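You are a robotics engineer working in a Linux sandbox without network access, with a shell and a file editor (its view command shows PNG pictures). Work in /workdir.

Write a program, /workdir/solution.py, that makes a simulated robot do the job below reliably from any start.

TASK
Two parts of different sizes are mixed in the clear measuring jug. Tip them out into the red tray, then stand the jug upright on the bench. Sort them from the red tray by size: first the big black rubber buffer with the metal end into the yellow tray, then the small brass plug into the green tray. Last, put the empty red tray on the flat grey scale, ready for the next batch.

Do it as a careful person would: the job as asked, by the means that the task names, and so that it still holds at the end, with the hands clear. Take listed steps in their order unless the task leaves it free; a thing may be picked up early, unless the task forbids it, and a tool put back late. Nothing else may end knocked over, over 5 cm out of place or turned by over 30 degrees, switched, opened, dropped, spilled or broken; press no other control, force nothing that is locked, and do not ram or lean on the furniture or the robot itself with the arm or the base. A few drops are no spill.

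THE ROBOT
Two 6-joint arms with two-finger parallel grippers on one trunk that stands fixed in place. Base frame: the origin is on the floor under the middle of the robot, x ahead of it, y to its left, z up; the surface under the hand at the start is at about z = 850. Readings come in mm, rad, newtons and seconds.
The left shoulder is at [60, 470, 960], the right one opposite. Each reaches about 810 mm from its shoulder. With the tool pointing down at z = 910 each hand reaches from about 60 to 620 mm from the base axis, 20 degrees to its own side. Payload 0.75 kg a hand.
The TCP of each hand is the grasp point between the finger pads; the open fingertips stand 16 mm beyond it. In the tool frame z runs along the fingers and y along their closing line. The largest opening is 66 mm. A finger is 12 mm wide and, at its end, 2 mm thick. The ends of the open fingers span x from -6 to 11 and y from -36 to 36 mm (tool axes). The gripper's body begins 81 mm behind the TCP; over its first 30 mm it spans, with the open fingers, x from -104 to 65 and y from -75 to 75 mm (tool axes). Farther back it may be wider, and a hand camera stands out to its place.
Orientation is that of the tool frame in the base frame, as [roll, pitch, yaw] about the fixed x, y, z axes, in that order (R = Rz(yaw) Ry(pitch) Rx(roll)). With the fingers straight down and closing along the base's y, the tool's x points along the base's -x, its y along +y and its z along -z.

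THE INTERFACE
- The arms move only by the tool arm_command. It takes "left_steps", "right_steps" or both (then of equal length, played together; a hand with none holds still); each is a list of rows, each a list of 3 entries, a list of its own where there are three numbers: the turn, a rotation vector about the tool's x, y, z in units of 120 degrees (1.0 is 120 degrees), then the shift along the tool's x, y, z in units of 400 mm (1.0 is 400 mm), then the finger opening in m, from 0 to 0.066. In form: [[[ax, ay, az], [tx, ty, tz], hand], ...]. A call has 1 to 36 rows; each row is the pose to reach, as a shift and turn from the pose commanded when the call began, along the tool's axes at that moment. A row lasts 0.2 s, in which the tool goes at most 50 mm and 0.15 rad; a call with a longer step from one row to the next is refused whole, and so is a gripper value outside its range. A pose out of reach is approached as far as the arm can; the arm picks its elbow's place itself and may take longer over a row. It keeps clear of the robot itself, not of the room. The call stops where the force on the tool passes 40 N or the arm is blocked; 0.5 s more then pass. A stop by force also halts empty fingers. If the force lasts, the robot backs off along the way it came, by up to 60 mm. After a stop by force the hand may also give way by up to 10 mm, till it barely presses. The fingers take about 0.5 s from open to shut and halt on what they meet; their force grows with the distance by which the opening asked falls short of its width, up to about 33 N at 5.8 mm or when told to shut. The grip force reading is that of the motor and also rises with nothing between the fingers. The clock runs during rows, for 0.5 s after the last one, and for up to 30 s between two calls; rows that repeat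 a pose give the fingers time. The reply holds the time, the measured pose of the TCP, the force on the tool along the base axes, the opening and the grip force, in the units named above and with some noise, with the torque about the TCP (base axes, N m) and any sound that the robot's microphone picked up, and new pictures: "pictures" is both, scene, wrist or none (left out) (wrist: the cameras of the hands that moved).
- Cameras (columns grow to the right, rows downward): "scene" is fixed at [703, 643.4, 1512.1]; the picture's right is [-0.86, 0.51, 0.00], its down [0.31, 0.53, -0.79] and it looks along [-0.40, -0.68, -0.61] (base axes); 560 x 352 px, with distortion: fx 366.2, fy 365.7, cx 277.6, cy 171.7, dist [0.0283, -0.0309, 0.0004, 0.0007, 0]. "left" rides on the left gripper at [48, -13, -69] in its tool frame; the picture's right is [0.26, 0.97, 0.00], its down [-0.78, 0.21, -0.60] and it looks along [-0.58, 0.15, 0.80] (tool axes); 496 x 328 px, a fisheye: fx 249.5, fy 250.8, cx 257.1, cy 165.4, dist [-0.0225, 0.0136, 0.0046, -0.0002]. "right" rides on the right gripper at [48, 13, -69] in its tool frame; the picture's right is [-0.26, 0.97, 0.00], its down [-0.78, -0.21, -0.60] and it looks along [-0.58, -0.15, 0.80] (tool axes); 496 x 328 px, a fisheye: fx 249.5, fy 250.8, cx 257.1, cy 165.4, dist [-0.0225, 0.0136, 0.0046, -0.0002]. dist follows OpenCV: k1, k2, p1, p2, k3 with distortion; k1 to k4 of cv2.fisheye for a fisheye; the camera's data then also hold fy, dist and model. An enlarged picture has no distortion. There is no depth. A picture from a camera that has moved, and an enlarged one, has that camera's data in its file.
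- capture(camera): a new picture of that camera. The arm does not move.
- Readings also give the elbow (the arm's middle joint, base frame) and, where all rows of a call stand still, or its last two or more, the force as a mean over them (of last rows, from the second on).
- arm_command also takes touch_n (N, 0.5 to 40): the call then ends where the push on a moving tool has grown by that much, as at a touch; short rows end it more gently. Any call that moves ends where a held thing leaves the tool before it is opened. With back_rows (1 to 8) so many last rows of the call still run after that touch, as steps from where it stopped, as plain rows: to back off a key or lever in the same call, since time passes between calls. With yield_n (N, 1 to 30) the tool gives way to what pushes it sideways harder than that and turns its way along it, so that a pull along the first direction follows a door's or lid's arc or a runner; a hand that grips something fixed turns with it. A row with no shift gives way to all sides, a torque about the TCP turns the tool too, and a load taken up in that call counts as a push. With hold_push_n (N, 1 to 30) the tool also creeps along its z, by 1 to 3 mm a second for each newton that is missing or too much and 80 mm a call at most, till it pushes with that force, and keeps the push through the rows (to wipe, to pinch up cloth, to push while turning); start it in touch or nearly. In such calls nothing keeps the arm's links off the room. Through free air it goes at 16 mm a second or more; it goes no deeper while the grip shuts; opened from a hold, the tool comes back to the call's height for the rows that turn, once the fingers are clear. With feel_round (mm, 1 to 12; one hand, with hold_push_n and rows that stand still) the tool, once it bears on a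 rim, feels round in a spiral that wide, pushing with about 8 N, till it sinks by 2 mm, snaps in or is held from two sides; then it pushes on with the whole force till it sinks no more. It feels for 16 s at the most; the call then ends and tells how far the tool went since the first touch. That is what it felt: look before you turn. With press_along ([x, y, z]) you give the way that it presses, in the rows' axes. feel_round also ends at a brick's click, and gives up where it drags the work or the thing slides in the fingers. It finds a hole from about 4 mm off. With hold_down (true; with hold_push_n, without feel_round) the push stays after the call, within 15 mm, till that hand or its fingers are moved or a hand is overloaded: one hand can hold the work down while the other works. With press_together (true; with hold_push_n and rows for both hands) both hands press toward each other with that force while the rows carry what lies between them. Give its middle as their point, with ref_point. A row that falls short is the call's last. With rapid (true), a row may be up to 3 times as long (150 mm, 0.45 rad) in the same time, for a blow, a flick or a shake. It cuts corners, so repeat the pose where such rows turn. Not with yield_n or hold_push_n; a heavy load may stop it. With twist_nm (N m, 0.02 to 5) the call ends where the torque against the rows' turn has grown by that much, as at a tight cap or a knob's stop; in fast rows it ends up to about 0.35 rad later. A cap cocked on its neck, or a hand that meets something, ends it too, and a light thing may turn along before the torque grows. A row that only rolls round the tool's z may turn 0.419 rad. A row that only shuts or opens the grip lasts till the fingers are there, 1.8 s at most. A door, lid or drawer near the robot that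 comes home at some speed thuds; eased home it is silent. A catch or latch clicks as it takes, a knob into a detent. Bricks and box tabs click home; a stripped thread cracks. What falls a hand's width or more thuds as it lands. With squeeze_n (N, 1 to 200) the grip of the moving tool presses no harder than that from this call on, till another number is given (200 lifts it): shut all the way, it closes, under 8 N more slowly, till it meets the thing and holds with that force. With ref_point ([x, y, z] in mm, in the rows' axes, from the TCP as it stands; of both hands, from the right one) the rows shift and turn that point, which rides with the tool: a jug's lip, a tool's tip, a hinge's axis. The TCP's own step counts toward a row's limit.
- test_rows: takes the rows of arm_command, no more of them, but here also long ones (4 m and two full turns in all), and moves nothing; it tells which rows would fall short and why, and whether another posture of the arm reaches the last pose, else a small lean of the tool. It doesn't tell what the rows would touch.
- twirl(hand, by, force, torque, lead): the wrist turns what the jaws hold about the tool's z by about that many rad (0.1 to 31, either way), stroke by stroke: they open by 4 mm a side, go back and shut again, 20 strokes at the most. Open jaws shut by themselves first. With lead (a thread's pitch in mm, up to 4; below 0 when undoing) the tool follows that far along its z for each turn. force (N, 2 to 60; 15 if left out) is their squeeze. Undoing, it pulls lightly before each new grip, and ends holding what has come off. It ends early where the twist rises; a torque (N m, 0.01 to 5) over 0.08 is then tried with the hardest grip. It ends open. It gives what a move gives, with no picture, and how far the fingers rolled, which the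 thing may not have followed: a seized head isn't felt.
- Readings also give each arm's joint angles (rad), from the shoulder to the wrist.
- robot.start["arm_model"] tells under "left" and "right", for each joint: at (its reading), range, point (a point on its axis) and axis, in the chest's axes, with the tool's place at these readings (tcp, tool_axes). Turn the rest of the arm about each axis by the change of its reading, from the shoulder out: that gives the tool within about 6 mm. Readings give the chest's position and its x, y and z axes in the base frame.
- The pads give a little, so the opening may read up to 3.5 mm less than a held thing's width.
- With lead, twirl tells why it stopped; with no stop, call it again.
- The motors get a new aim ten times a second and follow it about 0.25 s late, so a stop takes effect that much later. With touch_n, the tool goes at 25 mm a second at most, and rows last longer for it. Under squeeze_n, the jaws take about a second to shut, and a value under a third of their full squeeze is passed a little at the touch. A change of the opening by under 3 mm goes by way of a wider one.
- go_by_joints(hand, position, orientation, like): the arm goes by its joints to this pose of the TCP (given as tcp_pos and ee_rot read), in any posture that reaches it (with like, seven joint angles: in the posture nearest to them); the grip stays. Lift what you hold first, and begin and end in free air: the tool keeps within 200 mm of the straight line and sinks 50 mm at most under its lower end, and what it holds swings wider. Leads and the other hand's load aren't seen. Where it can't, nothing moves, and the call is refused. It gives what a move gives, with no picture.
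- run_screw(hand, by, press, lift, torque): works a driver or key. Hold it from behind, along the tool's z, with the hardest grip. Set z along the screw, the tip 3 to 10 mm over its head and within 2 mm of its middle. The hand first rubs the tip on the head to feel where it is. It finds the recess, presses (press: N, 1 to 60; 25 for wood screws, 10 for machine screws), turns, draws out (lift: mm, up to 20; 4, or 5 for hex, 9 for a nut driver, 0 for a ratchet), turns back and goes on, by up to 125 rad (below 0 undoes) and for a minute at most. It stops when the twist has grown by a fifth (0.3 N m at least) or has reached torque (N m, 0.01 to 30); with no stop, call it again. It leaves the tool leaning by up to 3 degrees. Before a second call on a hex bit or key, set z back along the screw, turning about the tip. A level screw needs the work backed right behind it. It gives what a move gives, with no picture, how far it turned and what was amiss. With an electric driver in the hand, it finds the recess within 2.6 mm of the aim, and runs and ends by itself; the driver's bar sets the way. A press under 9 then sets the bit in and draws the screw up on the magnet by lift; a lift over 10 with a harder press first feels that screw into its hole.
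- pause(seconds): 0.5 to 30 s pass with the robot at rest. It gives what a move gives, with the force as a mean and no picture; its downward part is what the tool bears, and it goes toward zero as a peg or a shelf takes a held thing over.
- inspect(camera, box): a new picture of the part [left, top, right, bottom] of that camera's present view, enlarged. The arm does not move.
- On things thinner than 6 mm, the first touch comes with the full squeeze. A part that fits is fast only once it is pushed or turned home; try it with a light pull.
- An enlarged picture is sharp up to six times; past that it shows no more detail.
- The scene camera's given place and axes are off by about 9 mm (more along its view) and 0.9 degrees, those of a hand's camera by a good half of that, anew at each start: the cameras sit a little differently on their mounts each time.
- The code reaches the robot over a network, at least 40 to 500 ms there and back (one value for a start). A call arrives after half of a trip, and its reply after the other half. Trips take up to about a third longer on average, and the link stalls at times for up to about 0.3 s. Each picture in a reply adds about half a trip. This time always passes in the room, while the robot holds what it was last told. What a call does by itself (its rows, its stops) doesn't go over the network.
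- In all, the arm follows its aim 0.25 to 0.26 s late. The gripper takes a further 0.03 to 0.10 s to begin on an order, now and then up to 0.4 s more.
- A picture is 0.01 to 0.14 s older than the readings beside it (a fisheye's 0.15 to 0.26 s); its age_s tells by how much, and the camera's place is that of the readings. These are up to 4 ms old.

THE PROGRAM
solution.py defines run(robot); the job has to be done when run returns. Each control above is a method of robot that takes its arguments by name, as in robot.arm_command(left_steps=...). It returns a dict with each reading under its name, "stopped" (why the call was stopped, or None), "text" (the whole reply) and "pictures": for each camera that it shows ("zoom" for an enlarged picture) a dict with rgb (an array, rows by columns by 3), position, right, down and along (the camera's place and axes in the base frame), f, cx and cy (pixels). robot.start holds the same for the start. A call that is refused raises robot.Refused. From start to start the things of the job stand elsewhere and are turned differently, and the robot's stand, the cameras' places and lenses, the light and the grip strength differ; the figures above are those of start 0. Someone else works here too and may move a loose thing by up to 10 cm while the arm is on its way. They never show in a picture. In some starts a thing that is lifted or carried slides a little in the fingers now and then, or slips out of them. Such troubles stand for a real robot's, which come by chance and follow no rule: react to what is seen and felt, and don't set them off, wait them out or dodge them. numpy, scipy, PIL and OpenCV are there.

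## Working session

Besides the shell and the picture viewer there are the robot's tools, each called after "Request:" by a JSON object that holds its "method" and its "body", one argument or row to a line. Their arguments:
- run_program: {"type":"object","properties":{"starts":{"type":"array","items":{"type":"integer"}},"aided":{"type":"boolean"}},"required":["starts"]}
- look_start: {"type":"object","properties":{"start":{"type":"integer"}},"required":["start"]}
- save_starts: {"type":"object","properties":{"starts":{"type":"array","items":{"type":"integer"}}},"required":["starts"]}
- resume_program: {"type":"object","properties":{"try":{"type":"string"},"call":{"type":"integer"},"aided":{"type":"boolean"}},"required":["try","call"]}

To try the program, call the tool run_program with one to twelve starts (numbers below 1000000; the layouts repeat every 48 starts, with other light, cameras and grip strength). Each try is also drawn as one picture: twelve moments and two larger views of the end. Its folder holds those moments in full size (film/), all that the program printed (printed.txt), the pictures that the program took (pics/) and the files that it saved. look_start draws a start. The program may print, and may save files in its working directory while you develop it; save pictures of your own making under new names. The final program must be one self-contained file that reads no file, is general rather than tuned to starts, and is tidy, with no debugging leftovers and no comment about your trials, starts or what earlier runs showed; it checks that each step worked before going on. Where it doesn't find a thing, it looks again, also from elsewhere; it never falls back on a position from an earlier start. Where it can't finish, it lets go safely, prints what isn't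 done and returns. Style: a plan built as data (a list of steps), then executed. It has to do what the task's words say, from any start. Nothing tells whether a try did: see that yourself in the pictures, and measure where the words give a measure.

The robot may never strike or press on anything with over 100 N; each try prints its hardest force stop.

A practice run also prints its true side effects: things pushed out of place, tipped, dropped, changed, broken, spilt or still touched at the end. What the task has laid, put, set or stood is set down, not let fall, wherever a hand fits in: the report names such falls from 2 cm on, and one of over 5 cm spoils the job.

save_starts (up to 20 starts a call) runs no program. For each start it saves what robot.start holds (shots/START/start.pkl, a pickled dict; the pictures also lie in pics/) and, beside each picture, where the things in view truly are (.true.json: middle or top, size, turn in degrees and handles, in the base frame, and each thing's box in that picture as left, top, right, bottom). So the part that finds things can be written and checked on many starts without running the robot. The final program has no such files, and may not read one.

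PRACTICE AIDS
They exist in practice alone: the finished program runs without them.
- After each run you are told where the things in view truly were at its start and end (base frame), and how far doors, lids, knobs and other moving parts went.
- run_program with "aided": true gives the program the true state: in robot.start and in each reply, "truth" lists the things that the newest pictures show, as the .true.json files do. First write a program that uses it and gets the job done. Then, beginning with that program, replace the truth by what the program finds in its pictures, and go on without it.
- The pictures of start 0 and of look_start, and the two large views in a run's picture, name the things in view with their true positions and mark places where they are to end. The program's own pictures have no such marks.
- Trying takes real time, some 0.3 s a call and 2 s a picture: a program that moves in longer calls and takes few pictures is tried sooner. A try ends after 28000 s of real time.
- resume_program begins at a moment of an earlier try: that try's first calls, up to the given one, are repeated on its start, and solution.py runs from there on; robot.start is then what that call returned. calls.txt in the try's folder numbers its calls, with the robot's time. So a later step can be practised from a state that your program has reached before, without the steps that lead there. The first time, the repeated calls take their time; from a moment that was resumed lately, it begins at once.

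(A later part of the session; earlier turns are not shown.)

```bash
cd /workdir && wc -l src/*.py && cat src/j_job.py
```

```text
  232 src/a_geom.py
  215 src/b_view.py
  249 src/c_survey.py
   99 src/d_parts.py
  132 src/e_shapes.py
  275 src/g_arm.py
   59 src/h_pour.py
  130 src/i_grips.py
  405 src/j_job.py
 1796 total
# ---------------------------------------------------------------- the job

LOOKOUTS = [np.array([x, y, BENCH]) for x, y in ((350, 200), (400, -200), (470, 0), (330, 380), (330, -380))]
HANDLE_GAP = 36.0


def lookouts(expected):
    """Points to search around: where a thing is expected, then the rest of the bench from there outwards."""
    expected = np.r_[expected[:2], BENCH]
    return [expected] + sorted((point for point in LOOKOUTS if norm(point - expected) > 60),
                               key=lambda point: norm(point - expected))


class Job(Cell):
    """The steps of the job. Each checks its own result, raises Trouble if it is wrong, and can be begun again."""

    def __init__(self, robot):
        super().__init__(robot)
        self.jug_spots, self.just_tipped = [], False
        self.parts, self.found_in = {}, {}

    def get_bearings(self):
        survey = self.survey
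        for point in [None, *LOOKOUTS]:
            if point is not None:
                self.look_at(point, 420)
            for hand in sorted(set(SIDE) - survey.known):
                survey.learn_mount(survey.view(hand, self.robot.capture(camera=hand)["pictures"][hand], self.reading))
            for camera in ("scene", *SIDE):
                self.look(camera)
            if survey.known >= {*SIDE, *Survey.TRAYS}:
                return
        raise Trouble("the trays or the fingers cannot be made out")

    def find_tray(self, name, hand=None):
        """A close view of a tray."""
        for point in lookouts(self.trays[name][:3, 3]):
            expected = self.trays[name][:3, 3]
            view = self.look_at(point, 270 if norm(point - expected) < 60 else 420, hand)
            if name in self.survey.seen:
                middle = self.trays[name][:3, 3]
                return view if norm(middle - point) < 60 else self.look_at(middle, 270, hand)
        raise Trouble(f"the {name} tray is not to be seen")

    # ---- the jug

    def measure_jug(self, place):
        """Whether close looks across its handle show the jug standing near a place; its pose is noted."""
        for _ in range(3):
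            self.jug, yaw = standing(place), place[2]
            view = self.look_at(carry(self.jug, (-30, 0, 60)), 300, like=leaning(yaw - np.pi / 2, 0.6)[:, 2])
            support, place = fit_jug(self.enlarge(view, carry(self.jug, np.vstack([JUG_BODY, ring(105, 130)]))), place)
            if support < 0.45:
                break
            if support > 0.5 and abs(wrap(place[2] - yaw)) < 0.5:
                self.jug = standing(place)
                return True
        return False

    def find_jug(self):
        """Find the standing jug, and bare places near it where it would be out of the way."""
        for point in lookouts(LOOKOUTS[0] if self.jug is None else self.jug[:3, 3]):
            view = self.look_at(point, 420)
            support, place = spot_jug(view, point, 230)
            if support > 0.4 and self.measure_jug(place):
                place = place_of(self.jug)
                spots = [place + (x, y, 0) for y in range(120, -121, -30) for x in (15, 45)]
                self.jug_spots = [spot for spot in spots if bare(view, self.jug, spot)] + [place]
                return
        raise Trouble("the jug is not to be seen standing")

    def jug_room(self, place):
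        return -max(depth_in(tray, place) for tray in self.trays.values()) - 55

    def jug_in_place(self, arm):
        """Whether the hand that is poised at the jug's handle sees it there; small errors are put right."""
        support, place = refit_jug(self.look(arm.hand), place_of(self.jug), (3e-4, 3e-3, 5))
        if support > 0.38:
            self.jug = standing(place)
        return support > 0.38

    def take_jug(self, tray):
        """Lift the jug by its handle, with a hold that allows tipping it into a tray."""
        holds = [(plan_pour(hand, self.jug, self.trays[tray], inv(handle_grip(side)))[0], hand, side)
                 for hand, side in itertools.product(SIDE, (1, -1))
                 if min(ease(hand, backed(self.jug @ handle_grip(side), by)) for by in (0, 70)) > 0.05]
        if not holds or max(holds)[0] < -0.5:
            raise Trouble("no hand can take the jug and tip it")
        _, hand, side = max(holds)
        arm, grip = self.use(hand), handle_grip(side)
        arm.travel(shifted(backed(self.jug @ grip, 85), 80 * UP))
        arm.line(backed(self.jug @ grip, 70), 15)
        if not self.jug_in_place(arm):
            raise Trouble("the jug is no longer where it was")
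        arm.close_in(self.jug @ grip, HANDLE_GAP, 3, 14)
        arm.take("jug", self.jug, JUG_POINTS)
        self.jug = None
        arm.line(aloft(arm.aim @ arm.load.held) @ inv(arm.load.held), 12)
        return arm

    def jug_spot(self, arm):
        """The pose in which to stand the carried jug: far from the trays, and easy to reach."""
        def merit(jug):
            tool = jug @ inv(arm.load.held)
            slack = min(ease(arm.hand, pose) for pose in (tool, backed(tool, 70), shifted(tool, 70 * UP)))
            room = self.jug_room(jug[:2, 3])
            return -9 if slack < 0.05 or room < 5 else min(slack, 0.35) + min(room, 220) / 400

        return max((standing(spot + (0, 0, turned)) for spot in self.jug_spots for turned in (0, 0.2, 0.4)), key=merit)

    def carry_jug(self, arm, jug):
        arm.follow(jug_way(arm.aim @ arm.load.held, jug, arm.load.held))

    def watch(self, tray, arm):
        """The pose of a tray that may have been nudged, by whichever camera sees it."""
        self.survey.loosen(tray, 15)
        for camera in ("scene", arm.hand):
            self.look(camera)
            if tray in self.survey.seen:
                break
        return self.trays[tray]

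    def tip_jug(self, arm, tray):
        """Tip the carried jug slowly over a tray, keeping its lip over the tray, and tilt it back."""
        held, pose = arm.load.held, self.trays[tray]
        for _ in range(3):
            merit, *way = plan_pour(arm.hand, arm.aim @ held, pose, held)
            if merit < -0.5:
                raise Trouble(f"the jug cannot be tipped over the {tray} tray")
            self.carry_jug(arm, tipped(pose, *way, SAFE_TILT))
            planned, pose = pose, self.watch(tray, arm)
            if norm(pose[:3, 3] - planned[:3, 3]) < 20:
                break
        arm.follow([tipped(pose, *way, tilt) @ inv(held) for tilt in np.linspace(SAFE_TILT, LEVEL_TILT, 13)])
        for tilt in np.linspace(LEVEL_TILT, FULL_TILT, 7)[1:]:
            arm.follow(between(arm.aim, tipped(self.watch(tray, arm), *way, tilt) @ inv(held), 8, 0.02))
        self.just_tipped, pose = True, self.watch(tray, arm)
        arm.follow([tipped(pose, *way, tilt) @ inv(held) for tilt in np.linspace(FULL_TILT, SAFE_TILT, 15)[1:]])

    def set_jug_down(self, arm):
        """Stand the carried jug aside and draw the hand away. Returns whether the jug is seen standing there."""
        jug = self.jug_spot(arm)
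        self.carry_jug(arm, aloft(jug))
        arm.put_down(jug @ inv(arm.load.held), HANDLE_GAP)
        self.jug = jug
        arm.line(backed(arm.aim, 15))
        stands = self.jug_in_place(arm)
        arm.line(arm.within_reach(shifted(backed(arm.aim, 15), 80 * UP)))
        return stands

    def stand_jug(self, tray):
        if "jug" in self.carried and self.set_jug_down(self.carried["jug"]):
            return
        self.find_jug()
        if self.jug_room(self.jug[:2, 3]) < -5 and not self.set_jug_down(self.take_jug(tray)):
            raise Trouble("the jug is not seen standing where it was put")

    def empty_jug(self, tray):
        """Tip the jug out over a tray, stand it on the bench, and see that the parts have left it."""
        if not self.just_tipped:
            self.find_jug()
            self.tip_jug(self.take_jug(tray), tray)
        self.stand_jug(tray)
        self.just_tipped, self.parts = False, dict.fromkeys(PARTS, self.trays[tray])
        for name in PARTS:
            self.find_part(name)
            if norm(self.parts[name][:2, 3] - self.jug[:2, 3]) < 45:
                raise Trouble(f"the {name} is still in the jug")

    # ---- the parts

    def see_part(self, name, view, middle, reach):
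        """An enlarged view of a part that shows within reach of a middle, or None. Its pose and its tray are noted."""
        places = [place for place in spot_part([view], self.trays, name, middle, reach)
                  if floor_at(self.trays, place) > BENCH or place[0] > STAND and self.leeway(place[None]) > -90]
        for place in places[:3]:
            close = self.enlarge(view, np.r_[place, TRAY_FLOOR + 15] + ring(90, 0))
            pose, quality = fit_part([close], self.trays, name, place)
            if quality > 0.45:
                self.parts[name] = pose
                self.found_in[name] = next((tray for tray, at in self.trays.items() if depth_in(at, pose[:2, 3]) > 0), None)
                return close
        return None

    def find_part(self, name, hand=None):
        """Find a part, in and around the trays nearest to where it was and then all over. Returns a close view of it."""
        last = self.parts[name][:2, 3]
        for tray in sorted(self.trays, key=lambda tray: -depth_in(self.trays[tray], last)):
            if close := self.see_part(name, self.find_tray(tray, hand), self.trays[tray][:3, 3], 220):
                return close
        for point in lookouts(last):
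            if close := self.see_part(name, self.look_at(point, 330, hand, unlike=-UP), point, 220):
                return close
        raise Trouble(f"the {name} is not to be seen")

    def measure_part(self, name, view):
        """The pose of a found part and of any part beside it, with the help of a view from another side."""
        middle, before = self.parts[name][:3, 3], self.trays
        wide = self.look_at(middle, 270, view.camera, unlike=unit(middle - view.pose[:3, 3]))
        if (tray := self.found_in[name]) is not None:
            change = self.trays[tray] @ inv(before[tray])
            middle, view.pose = carry(change, middle), change @ view.pose
        views, poses = [view, self.enlarge(wide, middle + ring(80, 0))], {}
        for part in PARTS:
            for place in spot_part(views, self.trays, part, middle, 25 if part == name else 75)[:1]:
                pose, quality = fit_part(views, self.trays, part, place)
                if quality > 0.4:
                    poses[part] = pose
        if name not in poses:
            raise Trouble(f"the {name} is no longer where it was")
        return poses.pop(name), poses

    def take_part(self, name, pose, others, favoured):
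        """Lift a part, by a favoured hand if one has a good grasp."""
        grasp = plan_grasp(self, name, pose, others, favoured)
        if grasp is None:
            raise Trouble(f"the fingers cannot get at the {name}")
        arm = self.use(grasp.hand)
        arm.travel(backed(grasp.pose, HOVER))
        view = self.enlarge(self.look(arm.hand), pose[:3, 3] + ring(50, 0))
        seen, quality = fit_part([view], self.trays, name, pose[:3, 3], pose)
        others = {other: shifted(at, seen[:3, 3] - pose[:3, 3]) for other, at in others.items()}
        grasp = plan_grasp(self, name, seen, others, near=arm)
        if quality < 0.42 or grasp is None:
            raise Trouble(f"the {name} is no longer where it was")
        for tray in self.trays:
            if depth_in(self.trays[tray], seen[:2, 3]) > -30:
                self.survey.loosen(tray, 3)
        arm.line(backed(grasp.pose, HOVER), 10)
        arm.close_in(grasp.pose, grasp.gap, max(grasp.width - 11, 3), grasp.width + 8)
        arm.take(name, seen, PART_POINTS[name])
        self.found_in[name] = None
        arm.line(shifted(arm.aim, 45 * UP), 8)
        return arm

    def leave_part(self, arm, tray, others):
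        """Set the carried part down in a tray and look at it there. False if the hand cannot reach that."""
        name, held, gap = arm.load.name, arm.load.held, min(arm.opening + 16, OPEN)
        for _ in range(4):
            planned = self.trays[tray]
            goal = plan_release(self, arm, name, held, gap, planned, others)
            if goal is None:
                return False
            arm.travel(shifted(goal, 45 * UP))
            self.look(arm.hand)
            if tray not in self.survey.seen:
                self.look("scene")
            change = self.trays[tray] @ inv(planned)
            if norm(carry(change, goal[:3, 3]) - goal[:3, 3]) < 12:
                arm.put_down(change @ goal, gap)
                self.parts[name] = change @ goal @ held
                self.see_part(name, self.look(arm.hand), self.parts[name][:3, 3], 70)
                return True
        raise Trouble(f"the {tray} tray does not stay in one place")

    def bring(self, name, tray):
        """Move a part into a tray; a hand that can take it but not reach there moves it to an open place first."""
        for _ in range(4):
            if self.found_in.get(name) == tray:
                return
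            able = [hand for hand in sorted(SIDE, key=lambda hand: norm(shoulder(hand) - self.trays[tray][:3, 3]))
                    if plan_release(self, self.arms[hand], name, frame(position=(3, 0, 8)), 50, self.trays[tray], {}) is not None]
            view = self.find_part(name, able[0] if able else None)
            if self.found_in[name] != tray:
                pose, others = self.measure_part(name, view)
                arm = self.take_part(name, pose, others, able)
                if not any(self.leave_part(arm, target, others) for target in (tray, "red")):
                    raise Trouble(f"the {arm.hand} hand cannot reach the {tray} tray")
        if self.found_in.get(name) != tray:
            raise Trouble(f"the {name} has not arrived in the {tray} tray")

    # ---- the scale

    def see_scale(self, view, least):
        """Whether a view shows the scale where it is thought to be; small errors are put right."""
        support, place = refit_scale(view, place_of(self.scale), 0)
        if support > least:
            self.scale = standing(place, SCALE_TOP)
        return support > least

    def find_scale(self):
        for point in lookouts(LOOKOUTS[1] if self.scale is None else self.scale[:3, 3]):
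            view = self.look_at(point, 400)
            view.blind([carry(pose, TRAY_CORNERS) for pose in self.trays.values()])
            support, place = spot_scale(view, point, 230)
            if support > 0.45:
                self.scale = standing(place, SCALE_TOP)
                view = self.enlarge(view, carry(self.scale, SCALE_LINES[0]))
                view.blind([carry(pose, TRAY_CORNERS) for pose in self.trays.values()])
                if self.see_scale(view, 0.6):
                    return
        raise Trouble("the scale is not to be seen")

    def level_at(self, place):
        """The height of what is under a place: the scale or the bench."""
        over = self.scale is not None and (abs(carry(inv(self.scale), np.r_[place[:2], 0])[:2]) < 85).all()
        return SCALE_TOP if over else BENCH

    def weighed(self, name):
        """Whether a tray was just seen on the middle of the scale, clear of its button."""
        pose = inv(self.scale) @ self.trays[name]
        return name in self.survey.seen and norm(pose[:3, 3]) < 15 and depth_in(pose, SCALE_BUTTON) < -16

    def take_tray(self, name):
        """Lift a tray by one wall. Returns the arm and the right angles by which the tray will stand on the scale."""
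        self.find_tray(name)
        if (move := plan_tray_move(self, name)) is None:
            raise Trouble(f"no hand can bring the {name} tray to the scale")
        hand, grip, quarters = move
        arm, planned = self.use(hand), self.trays[name]
        arm.travel(backed(planned @ grip, HOVER))
        self.look(hand)
        if name not in self.survey.seen or norm((self.trays[name] @ grip - planned @ grip)[:3, 3]) > 15:
            raise Trouble(f"the {name} tray is no longer where it was")
        self.survey.loosen(name, 3)
        arm.close_in(self.trays[name] @ grip, WALL_GAP, 0.8, 6)
        arm.take(name, self.trays[name], tray_solid())
        arm.line(shifted(arm.aim, 45 * UP), 8)
        return arm, quarters

    def put_on_scale(self, name):
        self.find_scale()
        self.survey.heights[name] = self.level_at(self.trays[name][:2, 3])
        if self.weighed(name):
            return
        arm, quarters = self.take_tray(name)
        arm.travel(shifted(on_scale(self.scale, quarters) @ inv(arm.load.held), 35 * UP))
        if not self.see_scale(self.look(arm.hand), 0.42):
            raise Trouble("the scale is no longer where it was")
        goal = on_scale(self.scale, quarters)
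        arm.put_down(goal @ inv(arm.load.held), WALL_GAP + 4)
        self.survey.put(name, goal)
        view = self.look_at(goal[:3, 3], 300, arm.hand)
        view.blind([carry(self.trays[name], TRAY_CORNERS)])
        if not (self.see_scale(view, 0.42) and self.weighed(name)):
            raise Trouble(f"the {name} tray is not seen on the middle of the scale")

    # ---- getting clear

    def let_go(self, lost=False):
        """Put back what is still held, note where what was lost should be, and draw the hands up."""
        for name, arm in self.carried.items():
            if not lost:
                try:
                    if name == "jug":
                        self.set_jug_down(arm)
                    else:
                        arm.put_down(arm.load.home, min(arm.opening + 12, OPEN))
                    continue
                except Slipped:
                    pass
            pose, arm.load = arm.pose @ arm.load.held, None
            if name == "jug":
                self.jug = standing(place_of(pose))
            elif name in PARTS:
                self.parts[name] = pose
            else:
                self.survey.put(name, standing(place_of(pose), self.level_at(pose[:2, 3])))
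        for arm in self.arms.values():
            if arm.gap < OPEN or self.headroom(carry(arm.pose, fingers(OPEN))) < 0:
                arm.grip(max(arm.gap, min(arm.opening + 10, OPEN)), 2)
                arm.withdraw()
                arm.line(arm.within_reach(shifted(arm.aim, 60 * UP)))

    def stand_clear(self):
        for arm in self.arms.values():
            arm.park()


Step = namedtuple("Step", "words action arguments")
PLAN = [Step("find the trays", Job.get_bearings, ()),
        Step("tip the parts into the red tray and stand the jug upright", Job.empty_jug, ("red",)),
        Step("have the buffer in the red tray", Job.bring, ("buffer", "red")),
        Step("have the plug in the red tray", Job.bring, ("plug", "red")),
        Step("put the buffer into the yellow tray", Job.bring, ("buffer", "yellow")),
        Step("put the plug into the green tray", Job.bring, ("plug", "green")),
        Step("put the red tray on the scale", Job.put_on_scale, ("red",)),
        Step("take the hands clear", Job.stand_clear, ())]
TRIES = 5


def attempt(job, action, *arguments):
    """Do something; returns what went wrong, or None."""
    try:
        action(job, *arguments)
    except (Trouble, job.robot.Refused) as trouble:
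        return trouble
    return None


def run(robot):
    job = Job(robot)
    for number, step in enumerate(PLAN):
        for _ in range(TRIES):
            if (trouble := attempt(job, step.action, *step.arguments)) is None:
                break
            print(f"Could not {step.words}: {trouble}.")
            if attempt(job, Job.let_go, isinstance(trouble, Slipped)):
                attempt(job, Job.let_go)
        else:
            if not job.carried:
                attempt(job, Job.stand_clear)
            print("Not done:", "; ".join(left.words for left in PLAN[number:]) + ".")
            return
    print("Done.")
```

```bash
cd /workdir && cat src/g_arm.py
```

```text
# ---------------------------------------------------------------- moving and looking

HOVER = 55.0
Load = namedtuple("Load", "name held points home")   # pose and points in the tool frame; the tool's pose when taken


class Slipped(Trouble):
    """What a hand held has left it."""


def lag(hand, q, way):
    """How far friction and weight keep each joint from its command after it moved the given way."""
    tool, elbow, wrist = skeleton(hand, q)
    radii = [norm((point - shoulder(hand))[:2]) for point in (elbow, wrist, carry(tool, (0, 0, -110)))]
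    load = np.dot(radii, (0.0069, 0.0029, 0.0088))
    rising = np.array([-0.0015, -0.002, -0.008, -0.003, -0.003, -0.004])
    falling = np.array([0.0015, 0.0043 * load, 0.004, 0.003, 0.003, 0.004])
    return (rising + falling) / 2 + way * (rising - falling) / 2


def heading_to(hand, point):
    return np.arctan2(*(point[:2] - shoulder(hand)[:2])[::-1])


def backed(pose, by):
    """A tool pose drawn back along the fingers."""
    return pose @ frame(position=(0, 0, -by))


class Arm:
    """Moves one hand through true poses, allowing for joint offsets, friction and sag."""

    def __init__(self, cell, hand):
        self.cell, self.hand, self.gap, self.load = cell, hand, OPEN, None
        self.command = read_pose(cell.reading, hand)
        self.wanted = read_joints(cell.reading, hand)
        self.way, self.bias = np.zeros(6), np.zeros(6)

    @property
    def offsets(self):
        return self.cell.survey.offsets(self.hand)

    @property
    def pose(self):
        """Where the tool is."""
        return forward(self.hand, read_joints(self.cell.reading, self.hand) + self.offsets)

    @property
    def aim(self):
        """Where the tool was last sent."""
        return forward(self.hand, self.wanted + self.offsets)

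    @property
    def shortfall(self):
        return norm(self.pose[:3, 3] - self.aim[:3, 3])

    @property
    def opening(self):
        return self.cell.reading[self.hand + "_finger_gap"]

    def joints(self, pose):
        q = inverse(self.hand, pose)
        if q is None:
            raise Trouble(f"a pose is out of the {self.hand} arm's reach")
        return q - self.offsets

    def comfort(self, pose, extra=np.zeros((0, 3))):
        """Up to 1 for a pose well in reach and clear of the room; below 0 for one that will not do."""
        slack = ease(self.hand, pose)
        if slack <= 0.02:
            return -1.0
        points = np.vstack([arm_points(self.hand, inverse(self.hand, pose)), carry(pose, extra)])
        return min(slack / 0.25, (self.cell.headroom(points) - 4) / 15, (self.cell.leeway(points) + 30) / 40, 1.0)

    def effort(self, pose):
        return abs(inverse(self.hand, pose) - self.wanted).sum()

    def send(self, path, gaps, **options):
        """Run through joint readings, a row each. If the arm is held up, returns how many of them were passed."""
        steps, last, way, command = [], self.wanted, self.way, self.command
        for index, (q, gap) in enumerate(zip(path, gaps)):
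            way = np.where(abs(q - last) > 4e-4, np.sign(q - last), way)
            target = forward(self.hand, q - lag(self.hand, q, way) - self.bias)
            steps += [(pose, gap, q, way, index) for pose in between(command, target, 48, 0.145)]
            last, command = q, target
        while steps:
            chunk, steps = steps[:36], steps[36:]
            changes = [inv(self.command) @ step[0] for step in chunk]
            rows = [[(turn_vector(change[:3, :3]) / rad(120)).tolist(), (change[:3, 3] / 400).tolist(),
                     float(np.clip(step[1], 0, OPEN)) / 1000] for change, step in zip(changes, chunk)]
            self.cell.reading = self.cell.robot.arm_command(**{self.hand + "_steps": rows}, **options)
            self.command, self.gap, self.wanted, self.way, _ = chunk[-1]
            if self.cell.reading["stopped"] or "out of reach" in self.cell.reading["text"] or self.shortfall > 40:
                self.wanted = read_joints(self.cell.reading, self.hand)
                _, self.gap, _, self.way, index = min(chunk, key=lambda step: abs(step[2] - self.wanted).sum())
                self.command = forward(self.hand, self.wanted - lag(self.hand, self.wanted, 0) - self.bias)
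                return index
        return None

    def feel_load(self):
        if self.load and (self.opening < 0.8 or "left the tool" in (self.cell.reading["stopped"] or "")):
            raise Slipped(f"it slipped from the {self.hand} hand")

    def follow(self, poses, touching=False):
        """Go through poses. In free air, joint friction can pass for a push: a stop is tried once more, slowly."""
        path, stops = [self.joints(pose) for pose in poses], []
        while (passed := self.send(path + path[-1:], [self.gap] * (len(path) + 1))) is not None:
            self.feel_load()
            if touching or len(stops) > 2 or any(norm(self.pose[:3, 3] - stop) < 10 for stop in stops):
                raise Trouble(f"the {self.hand} arm met something")
            stops.append(self.pose[:3, 3])
            path = path[min(passed, len(path) - 1):]
            path = [*np.linspace(self.wanted, path[0], 4)[1:],
                    *(q for a, b in zip(path, path[1:]) for q in ((a + b) / 2, b))]
        self.feel_load()
        if not touching:
            self.bias = np.clip(self.bias + read_joints(self.cell.reading, self.hand) - self.wanted, -0.05, 0.05)

    def line(self, pose, step=25, touching=False):
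        """Go straight to a pose, by so many mm a row."""
        self.follow(between(self.aim, pose, step), touching)

    def within_reach(self, pose):
        """The pose, drawn towards the shoulder as far as need be."""
        inward = unit(shoulder(self.hand) - pose[:3, 3]) * [1, 1, 0]
        drawn = (shifted(pose, by * inward) for by in range(0, 200, 8))
        return next((trial for trial in drawn if ease(self.hand, trial) > 0), pose)

    def travel(self, goal):
        """Go to a pose, no higher than it takes to pass over what stands on the way."""
        start, first, last = self.aim[:3, 3], self.wanted + self.offsets, self.joints(goal) + self.offsets
        count = int(np.ceil(max(norm(goal[:3, 3] - start) / 30, abs(last - first).max() / 0.11, 1)))
        tip = np.vstack([fingers(self.gap)] + ([self.load.points] if self.load else []))
        poses = [self.within_reach(frame(forward(self.hand, q)[:3, :3], place))
                 for q, place in zip(np.linspace(first, last, count + 1), np.linspace(start, goal[:3, 3], count + 1))]
        needs = np.array([12 - self.cell.headroom(np.vstack([arm_points(self.hand, self.joints(pose) + self.offsets),
                                                             carry(pose, tip)])) for pose in poses])
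        apart = abs(np.arange(count + 1) - np.arange(count + 1)[:, None])
        lifts = (needs - 25 * (apart - 1).clip(0)).max(1).clip(0)
        poses = [self.within_reach(shifted(pose, lift * UP)) for pose, lift in zip(poses, lifts)]
        self.follow(between(self.aim, poses[0], 20) + poses[1:] + between(poses[-1], goal, 20))

    def park(self):
        """Stand by, high up in front of the shoulder."""
        goal = frame(leaning(0, 0.1), shoulder(self.hand) + (220, 0, 190))
        if norm(self.aim[:3, 3] - goal[:3, 3]) > 60:
            self.travel(goal)

    def vantage(self, point, distance, like=-UP, unlike=None):
        """The handiest pose whose camera sees a point, along a sight like one and unlike another; or None."""
        side, best = SIDE[self.hand], (-np.inf, None)
        eye, aside = np.array([48.0, -13 * side, -69]), turn_z(-0.26 * side) @ turn_y(-0.38)
        for swerve, lean, roll in itertools.product(np.linspace(-1.2, 1.2, 7), np.arange(0.1, 0.9, 0.15),
                                                    rad(np.arange(0, 360, 30))):
            sight = leaning(heading_to(self.hand, point) + swerve, lean, roll)
            axes = sight @ aside.T
            pose = frame(axes, point - distance * sight[:, 2] - axes @ eye)
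            if (comfort := self.comfort(pose, fingers(OPEN))) > 0.15:
                fresh = 0 if unlike is None else min(norm(sight[:, 2] - unlike), 0.55)
                merit = min(comfort, 0.7) - 0.8 * norm(sight[:, 2] - like) + 2 * fresh - 0.04 * self.effort(pose)
                best = max(best, (merit, pose), key=lambda item: item[0])
        return best[1]

    def grip(self, gap, rows=1):
        """Set the fingers, gradually over so many rows."""
        gaps = list(np.linspace(self.opening, gap, rows + 1)[1:]) + [gap] * 2
        if self.send([self.wanted] * len(gaps), gaps) is not None:
            self.send([self.wanted] * 3, [gap] * 3)

    def close_in(self, pose, gap, least, most):
        """Bring the fingers, at a gap, to a pose along their length, and shut them on something so wide."""
        self.grip(gap)
        for by in (38, 22, 10):
            self.line(backed(pose, by), 8)
        self.line(pose, 4, touching=True)
        if self.shortfall > 7:
            raise Trouble(f"the {self.hand} fingers came down on something")
        self.grip(0, 3)
        if not least < self.opening < most:
            raise Trouble(f"the {self.hand} fingers missed their hold")

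    def withdraw(self):
        """Draw the loosened fingers back along their length and open them."""
        self.line(self.within_reach(backed(self.aim, HOVER)), 10)
        self.grip(OPEN)

    def take(self, name, pose, points):
        """Note that the fingers hold a thing that has this pose and these points in its own frame."""
        held = inv(self.pose) @ pose
        self.load = Load(name, held, carry(held, points), self.pose)

    def put_down(self, goal, gap):
        """Lower the load till the tool is at a pose, or the load stands sooner, and open to a gap."""
        self.travel(shifted(goal, 30 * UP))
        self.line(shifted(goal, 15 * UP), 6)
        try:
            self.line(goal, 4, touching=True)
        except Slipped:
            raise
        except Trouble:
            pass
        self.load = None
        self.grip(gap, 3)
        self.withdraw()


class Cell:
    """The robot, its newest readings and what its pictures have shown."""

    def __init__(self, robot):
        self.robot, self.reading = robot, robot.start
        self.survey = Survey(robot.start)
        self.arms = {hand: Arm(self, hand) for hand in SIDE}
        self.jug = self.scale = None

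    @property
    def carried(self):
        return {arm.load.name: arm for arm in self.arms.values() if arm.load}

    @property
    def trays(self):
        """The poses of the trays that have been seen and are not in a hand."""
        return {name: self.survey.tray(name) for name in Survey.TRAYS
                if name in self.survey.known and name not in self.carried}

    def headroom(self, points):
        """The least height of the points over the scale, the trays and the jug."""
        level = np.full(len(points), SCALE_TOP + 4)
        for pose in self.trays.values():
            over = (abs((points - pose[:3, 3]) @ pose[:3, :2]) < TRAY_HALF + 20).all(1)
            level[over] = np.maximum(level[over], pose[2, 3] + TRAY_HEIGHT)
        if self.jug is not None:
            x, y = ((points - self.jug[:3, 3]) @ self.jug[:3, :2]).T
            level[np.hypot(x - x.clip(-40, 10), y) < 80] = BENCH + JUG_HEIGHT + 5
        return (points[:, 2] - level).min()

    def leeway(self, points):
        """How far the points keep inside the area between the robot and the job's things, where nothing tall stands."""
        corners = [shoulder("left"), shoulder("right"), (NEAR, 0, 0)]
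        corners += [carry(pose, TRAY_CORNERS) for pose in self.trays.values()]
        corners += [carry(pose, ring(70, 0, 8)) for pose in (self.jug, self.scale) if pose is not None]
        sides = ConvexHull(np.vstack(corners)[:, :2]).equations
        return np.maximum(-(points[:, :2] @ sides[:, :2].T + sides[:, 2]).max(1), NEAR - points[:, 0]).min()

    def use(self, hand):
        """The arm, once the other one is out of its way."""
        if not self.arms[OTHER[hand]].load:
            self.arms[OTHER[hand]].park()
        return self.arms[hand]

    def look(self, camera):
        """A new picture, from which the trays' places and the calibration are brought up to date."""
        view = self.survey.view(camera, self.robot.capture(camera=camera)["pictures"][camera], self.reading)
        loads = [carry(arm.pose, arm.load.points) for arm in self.carried.values()]
        view.blind(loads + [carry(self.jug, solid) for solid in (JUG_BODY, JUG_HANDLE) if self.jug is not None])
        self.survey.learn(view, [name for name in Survey.TRAYS if name not in self.carried])
        view.blind(loads)
        return view

    def enlarge(self, view, points):
        """An enlarged picture of these points, from where the view was just taken."""
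        picture = self.robot.inspect(camera=view.camera, box=box_around(view, points))["pictures"]["zoom"]
        close = self.survey.view(view.camera, picture, self.reading)
        close.pose, close.grey = view.pose @ inv(view.given) @ close.given, view.grey
        return close

    def look_at(self, point, distance, hand=None, **sight):
        """A view of a point from a free hand: the given one or else the nearer, if it can."""
        for name in sorted(SIDE, key=lambda name: (name != hand, norm(shoulder(name) - point))):
            for further in (0, 70, 140):
                pose = None if self.arms[name].load else self.arms[name].vantage(point, distance + further, **sight)
                if pose is not None:
                    self.use(name).travel(pose)
                    return self.look(name)
        raise Trouble("no camera can be brought to see a place")
```

```bash
cd /workdir && cat src/h_pour.py src/i_grips.py && cat dev/hook.py && cat dev/t19.py && ls runs | tail -20
```

```text
# ---------------------------------------------------------------- carrying and tipping the jug

JUG_LIP, JUG_GRIP = np.array([64.0, 0, JUG_HEIGHT]), np.array([-95.0, 0, 90])
JUG_POINTS = np.vstack([JUG_BODY, JUG_HANDLE])
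JUG_CLEAR = BENCH + TRAY_HEIGHT + 15
SAFE_TILT, LEVEL_TILT, FULL_TILT = rad(65), rad(88), rad(125)


def handle_grip(side):
    """The tool's pose in the jug's frame: across the handle from one side, camera on top."""
    return frame(leaning(-side * np.pi / 2, rad(60), np.pi), JUG_GRIP) @ frame(position=(0, 0, 3) - PAD)


def aloft(jug):
    """The jug's pose at the height where it passes over trays, though it droops from its handle."""
    lowest = carry(jug, JUG_BODY)[:, 2].min() - 20 * max(jug[2, 2], 0) ** 2
    return shifted(jug, (JUG_CLEAR - lowest) * UP)


def tipped(tray, azimuth, twist, tilt):
    """The jug, twisted about its axis and tilted towards an azimuth, its lip drawing back to a tray's near wall."""
    way = turn_z(azimuth)[:, 0]
    room = (TRAY_HALF / np.maximum(abs(way @ tray[:3, :2]), 1e-6)).min()
    back = np.interp(tilt, (SAFE_TILT, LEVEL_TILT), (-30, min(room - 36, 35)))
    axes = turn_z(azimuth) @ turn_y(tilt)
    return aloft(frame(axes @ turn_z(twist), tray[:3, 3] - back * way - axes @ JUG_LIP))


def jug_way(start, end, held):
    """Tool poses that carry the jug, held at this pose in the tool's frame, over everything on the bench."""
    return [aloft(tool @ held) @ inv(held) for tool in between(start @ inv(held), end @ inv(held), 22, 0.08)]


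def plan_pour(hand, jug, tray, held):
    """The merit, azimuth and twist of the easiest way to tip.

    Best is by the spout, square to a wall and away from the bench's edge, since the falling parts shove the tray.
    """
    def merit(azimuth, twist):
        poses = [tipped(tray, azimuth, twist, tilt) for tilt in (SAFE_TILT, *np.linspace(LEVEL_TILT, FULL_TILT + 0.05, 5))]
        least = min(ease(hand, pose @ inv(held)) for pose in poses)
        if least > 0:
            least = min(least, *(ease(hand, pose) for pose in jug_way(aloft(jug), poses[0], held)[::2]))
        if least <= 0:
            return -1.0
        return (min(least, 0.2) + 0.2 * min(least, 0.4) + 0.2 * min(np.cos(azimuth), 0.1)
                - 0.12 * abs(wrap(azimuth - place_of(tray)[2], np.pi / 2)) - 0.2 * abs(twist))

    return max((merit(*way), *way) for way in itertools.product(rad(np.arange(0, 360, 5)), rad([0, -25, 25])))


def bare(view, jug, place):
    """Whether a view shows plain bench, or only the jug itself, around a place."""
    light = view.colour.sum(2) / view.grey.sum()
    plain = (np.ptp(view.colour, axis=2) < 0.08 * view.colour.sum(2)) & (light > 0.55)
    plain = np.maximum(plain * view.clear, view.mask(carry(jug, JUG_POINTS)))
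    return sample(plain, view.project(carry(standing(place), np.vstack([ring(r, 0) for r in (20, 40, 55, 70)]))), 0).mean() > 0.95


# ---------------------------------------------------------------- choosing how to take and leave things

WALL_DEPTH, WALL_GAP = 15.0, 16.0
Grasp = namedtuple("Grasp", "merit hand pose gap width")
# Where a part can be pinched, as (place on its axis, height over its axis, width): across it, and by its ends.
ACROSS = {"buffer": [(z, 0, 40) for z in (-22, -16, -10, -3)] + [(12, 0, 8), (19, 0, 8)],
          "plug": [(-12, 0, 31), (-8, 0, 31), (3, 0, 24), (7, 0, 24), (12, 0, 24)]}
ENDS = {"buffer": [(-10, 14, 30), (0, 0, 50)], "plug": [(0, 4, 30)]}
# Points on a shut finger from the middle of its tip, the same whichever way round the hand is.
FINGER_SKIN = np.array([(x * (5 + 0.3 * back), outer * (1.2 + 0.39 * back), -back)
                        for back in (0, 3, 6, 9, 12, 16, 20, 25, 31, 38, 48, 60)
                        for x, outer in ((-1, 0), (0, 0), (1, 0), (-1, 1), (1, 1))])


def from_part(name, pose, points):
    x, y, z = np.moveaxis(carry(inv(pose), points), -1, 0)
    return np.min([beyond(np.hypot(x, y) - rod.radius, abs(z - (rod.low + rod.high) / 2) - (rod.high - rod.low) / 2)
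                   for rod in PARTS[name]], axis=0)


def from_trays(trays, place, points):
    """How far points are from the trays; the one that holds the place counts as a pit, the others as blocks."""
    distance = np.full(points.shape[:-1], np.inf)
    for pose in trays.values():
        if (depth := depth_in(pose, place)) > -90:
            x, y, z = np.moveaxis(carry(inv(pose), points), -1, 0)
            out = abs(x) - TRAY_HALF[0], abs(y) - TRAY_HALF[1]
            sides = [-np.maximum(*out) - TRAY_WALL] if depth > 0 else out
            distance = np.minimum(distance, beyond(*sides, z - TRAY_HEIGHT))
    return distance


def finger_skin(gaps):
    """For each gap, points on both fingers, from the middle between their tips."""
    one = FINGER_SKIN + np.multiply.outer(gaps, (0, 0.5, 0))[..., None, :]
    return np.concatenate([one, one * (1, -1, 1)], axis=-2)


def tool_poses(axes, tips):
    """The two tool poses whose fingers lie along these axes with the middle between their tips at a point."""
    return [frame(axes @ turn_z(flip), tips) @ frame(position=-PAD - FINGER_TIP * UP) for flip in (0, np.pi)]


def pinch_axes(name, pose):
    """Tool axes with which a part might be pinched, each with the places that suit it."""
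    lines = [(way, ACROSS[name]) for way in ring(1, 0, 48)[:24] @ pose[:3, :3].T] + [(pose[:3, 2], ENDS[name])]
    for closing, sites in lines:
        down = unit(closing * closing[2] - UP)
        for lean in rad(np.arange(-40, 41, 8)):
            along = turn(lean * closing) @ down
            if abs(closing[2]) < 0.65 and along[2] < -0.74:
                yield np.c_[np.cross(closing, along), closing, along], sites


def plan_grasp(cell, name, pose, others, favoured=(), near=None):
    """The surest grasp of a part among other parts, or None; if an arm is near, one much as it stands."""
    trays, place, grasps = cell.trays, pose[:3, 3], []
    for axes, sites in pinch_axes(name, pose):
        if near and min(norm(turn_vector(near.aim[:3, :3].T @ axes @ turn_z(flip))) for flip in (0, np.pi)) > 0.25:
            continue
        z, over, width, depth, aside, margin = np.array(
            [(*site, *rest) for site in sites for rest in itertools.product((4, 8, 12), (0, -3, 3), (1.7, 3, 4.5, 7))]).T
        tips = place + np.outer(z, pose[:3, 2]) + np.outer(depth - over, axes[:, 2]) + np.outer(aside, axes[:, 0])
        skin = finger_skin(width + 2 * margin)
        points = tips[:, None] + skin @ axes.T
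        room = np.min([from_trays(trays, place, points)] + [from_part(*other, points) for other in others.items()], axis=0)
        room = np.minimum(room - 0.06 * skin[..., 2], points[..., 2] - floor_at(trays, place) + 1)
        room = np.minimum(room, from_part(name, pose, points) + 0.3).min(1)
        lever = norm(np.cross(tips - np.outer(depth, axes[:, 2]) - carry(pose, (0, 0, -4)), axes[:, 1]), axis=1)
        merits = (room.clip(max=3.5) + 0.25 * room.clip(3.5, 7) + 0.15 * depth.clip(max=10) - 0.05 * lever
                  - 0.15 * abs(aside) - 0.7 * (width < 10) - 0.7 * (width > 45) - 2 * (1 + axes[2, 2]) - 2 * axes[2, 1] ** 2)
        k = merits.argmax()
        for arm, tool in itertools.product([near] if near else cell.arms.values(), tool_poses(axes, tips[k])):
            if room[k] < -0.5 or near and near.aim[:3, 0] @ tool[:3, 0] < 0:
                continue
            comfort = min(arm.comfort(tool), arm.comfort(backed(tool, HOVER)), arm.comfort(shifted(tool, 45 * UP)))
            if comfort > 0.1:
                merit = merits[k] + 1.5 * min(comfort, 0.7) + 1.2 * (arm.hand in favoured) - 0.03 * arm.effort(tool)
                grasps.append(Grasp(merit, arm.hand, tool, width[k] + 2 * margin[k], width[k]))
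    return max(grasps, key=lambda grasp: grasp.merit, default=None)


def plan_release(cell, arm, name, held, gap, tray, others):
    """The tool's pose that rests a held part on a tray's floor, with room to open the fingers to a gap; or None."""
    best, heading = (-np.inf, None), heading_to(arm.hand, tray[:3, 3])
    for lean, roll, x, y in itertools.product(rad([0, 12, 22, 30, 37, 44]), rad(np.arange(0, 360, 30)),
                                              (0, -25, 25, -48, 48), (0, -22, 22)):
        part = resting(name, leaning(heading, lean, roll) @ held[:3, :3], carry(tray, (x, y, 0)), TRAY_FLOOR + 1)
        tool = part @ inv(held)
        if ease(arm.hand, tool) < 0.03:
            continue
        skin = carry(tool, finger_skin(gap) + PAD + FINGER_TIP * UP)
        rise = max(TRAY_FLOOR + 2 - skin[:, 2].min(), 0) * UP
        tool, points = shifted(tool, rise), np.vstack([skin, carry(part, PART_POINTS[name])]) + rise
        room = np.min([from_trays(cell.trays, part[:3, 3], points)] + [from_part(*other, points) for other in others.items()])
        merit = 0.04 * min(room, 20) - 0.03 * (part[2, 3] + rise[2] - BENCH) - 0.004 * np.hypot(x, y) - 0.03 * arm.effort(tool)
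        if room > 3 and merit + 1 > best[0]:
            comfort = min(arm.comfort(tool), arm.comfort(shifted(tool, 50 * UP)), arm.comfort(backed(tool, HOVER)))
            if comfort > 0.1:
                best = max(best, (merit + min(comfort, 0.8) / 0.8, tool), key=lambda item: item[0])
    return best[1]


def on_scale(scale, quarters):
    """A tray's pose on the middle of the scale's pan, turned by so many right angles."""
    return scale @ frame(turn_z(quarters * np.pi / 2))


def plan_tray_move(cell, name):
    """How to pinch a tray's wall and stand it on the scale: the hand, the grip in the tray's frame and its turn."""
    tray, best = cell.trays[name], (-np.inf, None)
    neighbours = {other: pose for other, pose in cell.trays.items() if other != name}
    for wall, along, lean in itertools.product(range(4), (0, -20, 20), rad([0, -12, 12, -24, 24, -34, 34])):
        side = turn_z(wall * np.pi / 2)
        tips = side @ (TRAY_HALF[wall % 2] - TRAY_WALL / 2, along, TRAY_HEIGHT - WALL_DEPTH)
        axes = side @ leaning(np.pi / 2, lean)
        room = from_trays(neighbours, tray[:3, 3], carry(tray, tips + finger_skin(WALL_GAP) @ axes.T)).min()
        for arm, grip, quarters in itertools.product(cell.arms.values(), tool_poses(axes, tips), range(4)):
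            ends = [tray @ grip, on_scale(cell.scale, quarters) @ grip]
            if min(ease(arm.hand, pose) for pose in ends) < 0.03:
                continue
            comfort = min(arm.comfort(pose) for pose in ends + [backed(end, HOVER) for end in ends])
            twist = abs(arm.joints(ends[0]) - arm.joints(ends[1])).max()
            merit = (min(comfort, 0.8) + 0.1 * min(room, 6) + 0.6 * (quarters % 2) + 0.3 * (wall % 2)
                     - 0.25 * twist - 0.008 * abs(along) - 0.3 * abs(lean) - 0.02 * arm.effort(ends[0]))
            if comfort > 0.1 and room > -1:
                best = max(best, (merit, (arm.hand, grip, quarters)), key=lambda item: item[0])
    return best[1]



# ---- dev hook
import pickle as _pk, time as _time, traceback as _tb
LOG=[]; NOTES=[]; KEPT=[]; SPY=[]; JL=[]
def _fmt(x):
    if isinstance(x,np.ndarray) and x.shape==(4,4): return '<%s tilt%.0f yaw%.0f>'%(_fmt(x[:3,3]),np.degrees(np.arccos(np.clip(x[2,2],-1,1))),np.degrees(place_of(x)[2]))
    if isinstance(x,np.ndarray): return np.array2string(x,precision=1,suppress_small=True,max_line_width=200) if x.size<10 else 'arr'
    if isinstance(x,(float,np.floating)): return f'{x:.2f}'
    if isinstance(x,(tuple,list)): return '('+' '.join(map(_fmt,x))+')'
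    if isinstance(x,Arm): return x.hand
    if isinstance(x,View): return 'view'
    return str(x)
def note(*a): NOTES.append(f"[{len(LOG)-1}] "+' '.join(map(_fmt,a)))
def keep(tag,v):
    S=SPY[1].survey
    KEPT.append(dict(tag=tag,camera=v.camera,picture=v.picture,pose=v.pose.copy(),arms=v.arms,gaps=v.gaps,mount=v.mount,call=len(LOG)-1,truth=SPY[0].truth,trays={n:S.tray(n) for n in S.TRAYS},extra=dict(grey=v.grey),
        jug=SPY[1].jug,scale=SPY[1].scale,loads={n:a.pose@a.load.held for n,a in SPY[1].carried.items()},tools={h:a.pose for h,a in SPY[1].arms.items()}))
_ci=Cell.__init__
def _c(self,robot): _ci(self,robot); SPY[:]=[robot,self]
Cell.__init__=_c
class Spy:
    def __init__(s,r): s._r=r; s.start=r.start; s.Refused=r.Refused; s.truth=r.start.get('truth'); LOG.append(('start',{},r.start))
    def __getattr__(s,n):
        f=getattr(s._r,n)
        def g(**kw):
            r=f(**kw); LOG.append((n,kw,r))
            if r.get('truth'): s.truth=r['truth']
            if r.get('stopped'): note('STOPPED',r['stopped'])
            if 'sound' in r['text'] or 'heard' in r['text']: note('SOUND',[l for l in r['text'].split('\n') if 'sound' in l or 'heard' in l])
            return r
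        return g
def _wrap(owner,name,show):
    f=getattr(owner,name) if owner else globals()[name]
    def g(*a,**k):
        try: r=f(*a,**k)
        except Trouble as t:
            if not hasattr(t,'_n'): t._n=1; note('TROUBLE in',name,t)
            raise
        s=show(r,*a,**k)
        if s is not None: note(name,*s)
        return r
    setattr(owner,name,g) if owner else globals().__setitem__(name,g)
def _look(v,c,cam):
    keep(f'w{len(LOG)-1}',v); S=c.survey
    return (cam,''.join(n[0] for n in sorted(S.seen)),'MOVED %s'%S.moved if S.moved else '','red',S.state[S.SLOTS['red']]*[1,1,57.3])
_wrap(Cell,'look',_look); _wrap(Cell,'enlarge',lambda v,*a:keep(f'z{len(LOG)-1}',v))
for _n in ('spot_jug','spot_scale','plan_tray_move'): _wrap(None,_n,lambda r,*a,**k:(r,))
_wrap(None,'fit_part',lambda r,v,t,n,*a:(n,len(v),*r))
_wrap(None,'plan_grasp',lambda r,c,n,*a,**k:(n,r))
_rj,_rs=refit_jug,refit_scale
def _top(): 
    import sys; return sys._getframe(3).f_code.co_name
_wrap(None,'refit_jug',lambda r,*a:r if _top()=='jug_in_place' else None)
_wrap(None,'fit_jug',lambda r,*a:r if _top()=='measure_jug' else None)
_wrap(None,'refit_scale',lambda r,*a:r if _top()=='see_scale' else None)
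_wrap(Arm,'close_in',lambda r,a,p,*g:(a.hand,"err",(inv(p)@a.pose)[:3,3],'gap',a.opening))
_wrap(Arm,'put_down',lambda r,a,p,g:(a.hand,p))
_wrap(Job,'let_go',lambda r,*a:())
def _f(r,self,poses,touching=False):
    JL.append(dict(h=self.hand,call=len(LOG)-1,touch=touching,wanted=self.wanted.copy(),way=self.way.copy(),bias=self.bias.copy(),q=read_joints(self.cell.reading,self.hand),err=self.pose[:3,3]-self.aim[:3,3],aim=self.aim,load=self.load and self.load.name,gap=self.opening))
    if touching: return (self.hand,'touch err',self.pose[:3,3]-self.aim[:3,3])
_wrap(Arm,'follow',_f)
_att=attempt
def attempt(job,action,*a):
    note('==',action.__name__,*a); r=_att(job,action,*a)
    if r: note('FAILED',r)
    return r
_run=run
def run(robot):
    t0=_time.process_time()
    try: _run(Spy(robot))
    except Exception: note(_tb.format_exc()); print('CRASH')
    note('cpu',_time.process_time()-t0)
    for _,_,r in LOG[1:]: r.pop('pictures',None)
    _pk.dump((LOG,JL,KEPT),open('log.pkl','wb')); open('notes.txt','w').write('\n'.join(NOTES)+'\n')
from lib import *
class R: pass
def fake(i,trays=None):
    r=R(); r.start=shot(i); c=Cell(r); S=c.survey; l=LAY[i]
    for n in S.TRAYS: S.state[S.SLOTS[n]]=l[n] if trays is None else place_of(trays[n]); S.known.add(n)
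    c.jug=standing(l['jug']+[15,120,0.4]); c.scale=standing(l['pan']*[1,1,0],SCALE_TOP); return c
if __name__=='__main__':
  from t9 import draw
  ims=[]
  for k in (0,4,6,19,31,42):
    K=kept(f'008_start{k}'); V=[K[f'parts{i}z'] for i in range(3) if f'parts{i}z' in K]
    for i,v in enumerate(V): v.grey=K[f'parts{i}'].grey
    T=V[-1].trays; c=fake(k,T); P={n:fit_part(V,T,n,spot_part(V,T,n,T['red'][:3,3],110)[0])[0] for n in PARTS}; im=bgr(V[0])
    for n,goal in (('buffer','yellow'),('plug','green')):
        t0=time.time(); nominal=frame(position=(3,0,5))
        fav=[h for h in SIDE if plan_release(c,c.arms[h],n,nominal,50,T[goal],{}) is not None]; t1=time.time()
        g=plan_grasp(c,n,P[n],{'plug':P['plug']} if n=='buffer' else {},fav); t2=time.time()
        if g is None: print(k,n,'none'); continue
        rel=plan_release(c,c.arms[g.hand],n,inv(g.pose)@P[n],g.gap+8,T[goal],{})
        pts=carry(g.pose,finger_skin(g.gap)+PAD+FINGER_TIP*UP)
        print(k,n,fav,g.hand,'m %.1f gap %.1f w %.0f lean %.0f wall %.1f part %.1f tipz %.0f'%(g.merit,g.gap,g.width,np.degrees(np.arccos(-g.pose[2,2])),from_trays(T,P[n][:3,3],pts).min(),from_part(n,P[n],pts).min(),pts[:,2].min()),'rel',None if rel is None else (carry(inv(T[goal]),rel[:3,3]).round(),round(np.degrees(np.arccos(-rel[2,2]))),round(ease(g.hand,rel),2)),'%.1fs %.1fs'%(t1-t0,t2-t1))
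        for s in (1,-1):
            cv2.polylines(im,[cv2.convexHull((V[0].project(carry(g.pose,finger_corners(g.gap,s,(0,25))))*8).astype(np.int32))],True,(255,255,0) if n=='buffer' else (0,255,0),1,cv2.LINE_AA,3)
    ims.append(im)
  mont(ims,'m.png',3,520)
  out=[]
  for i in range(48):
    c=fake(i); r=plan_tray_move(c,'red')
    out.append(None if r is None else (r[0][0],r[2],round(np.degrees(wrap(r[2]*np.pi/2-LAY[i]['red'][2])))))
  print(out)
008_start6
009_start6
010_start0
010_start19
010_start31
010_start4
011_start0
011_start1
011_start19
011_start2
011_start31
011_start5
012_start10
012_start11
012_start12
012_start13
012_start6
012_start7
012_start8
012_start9
```

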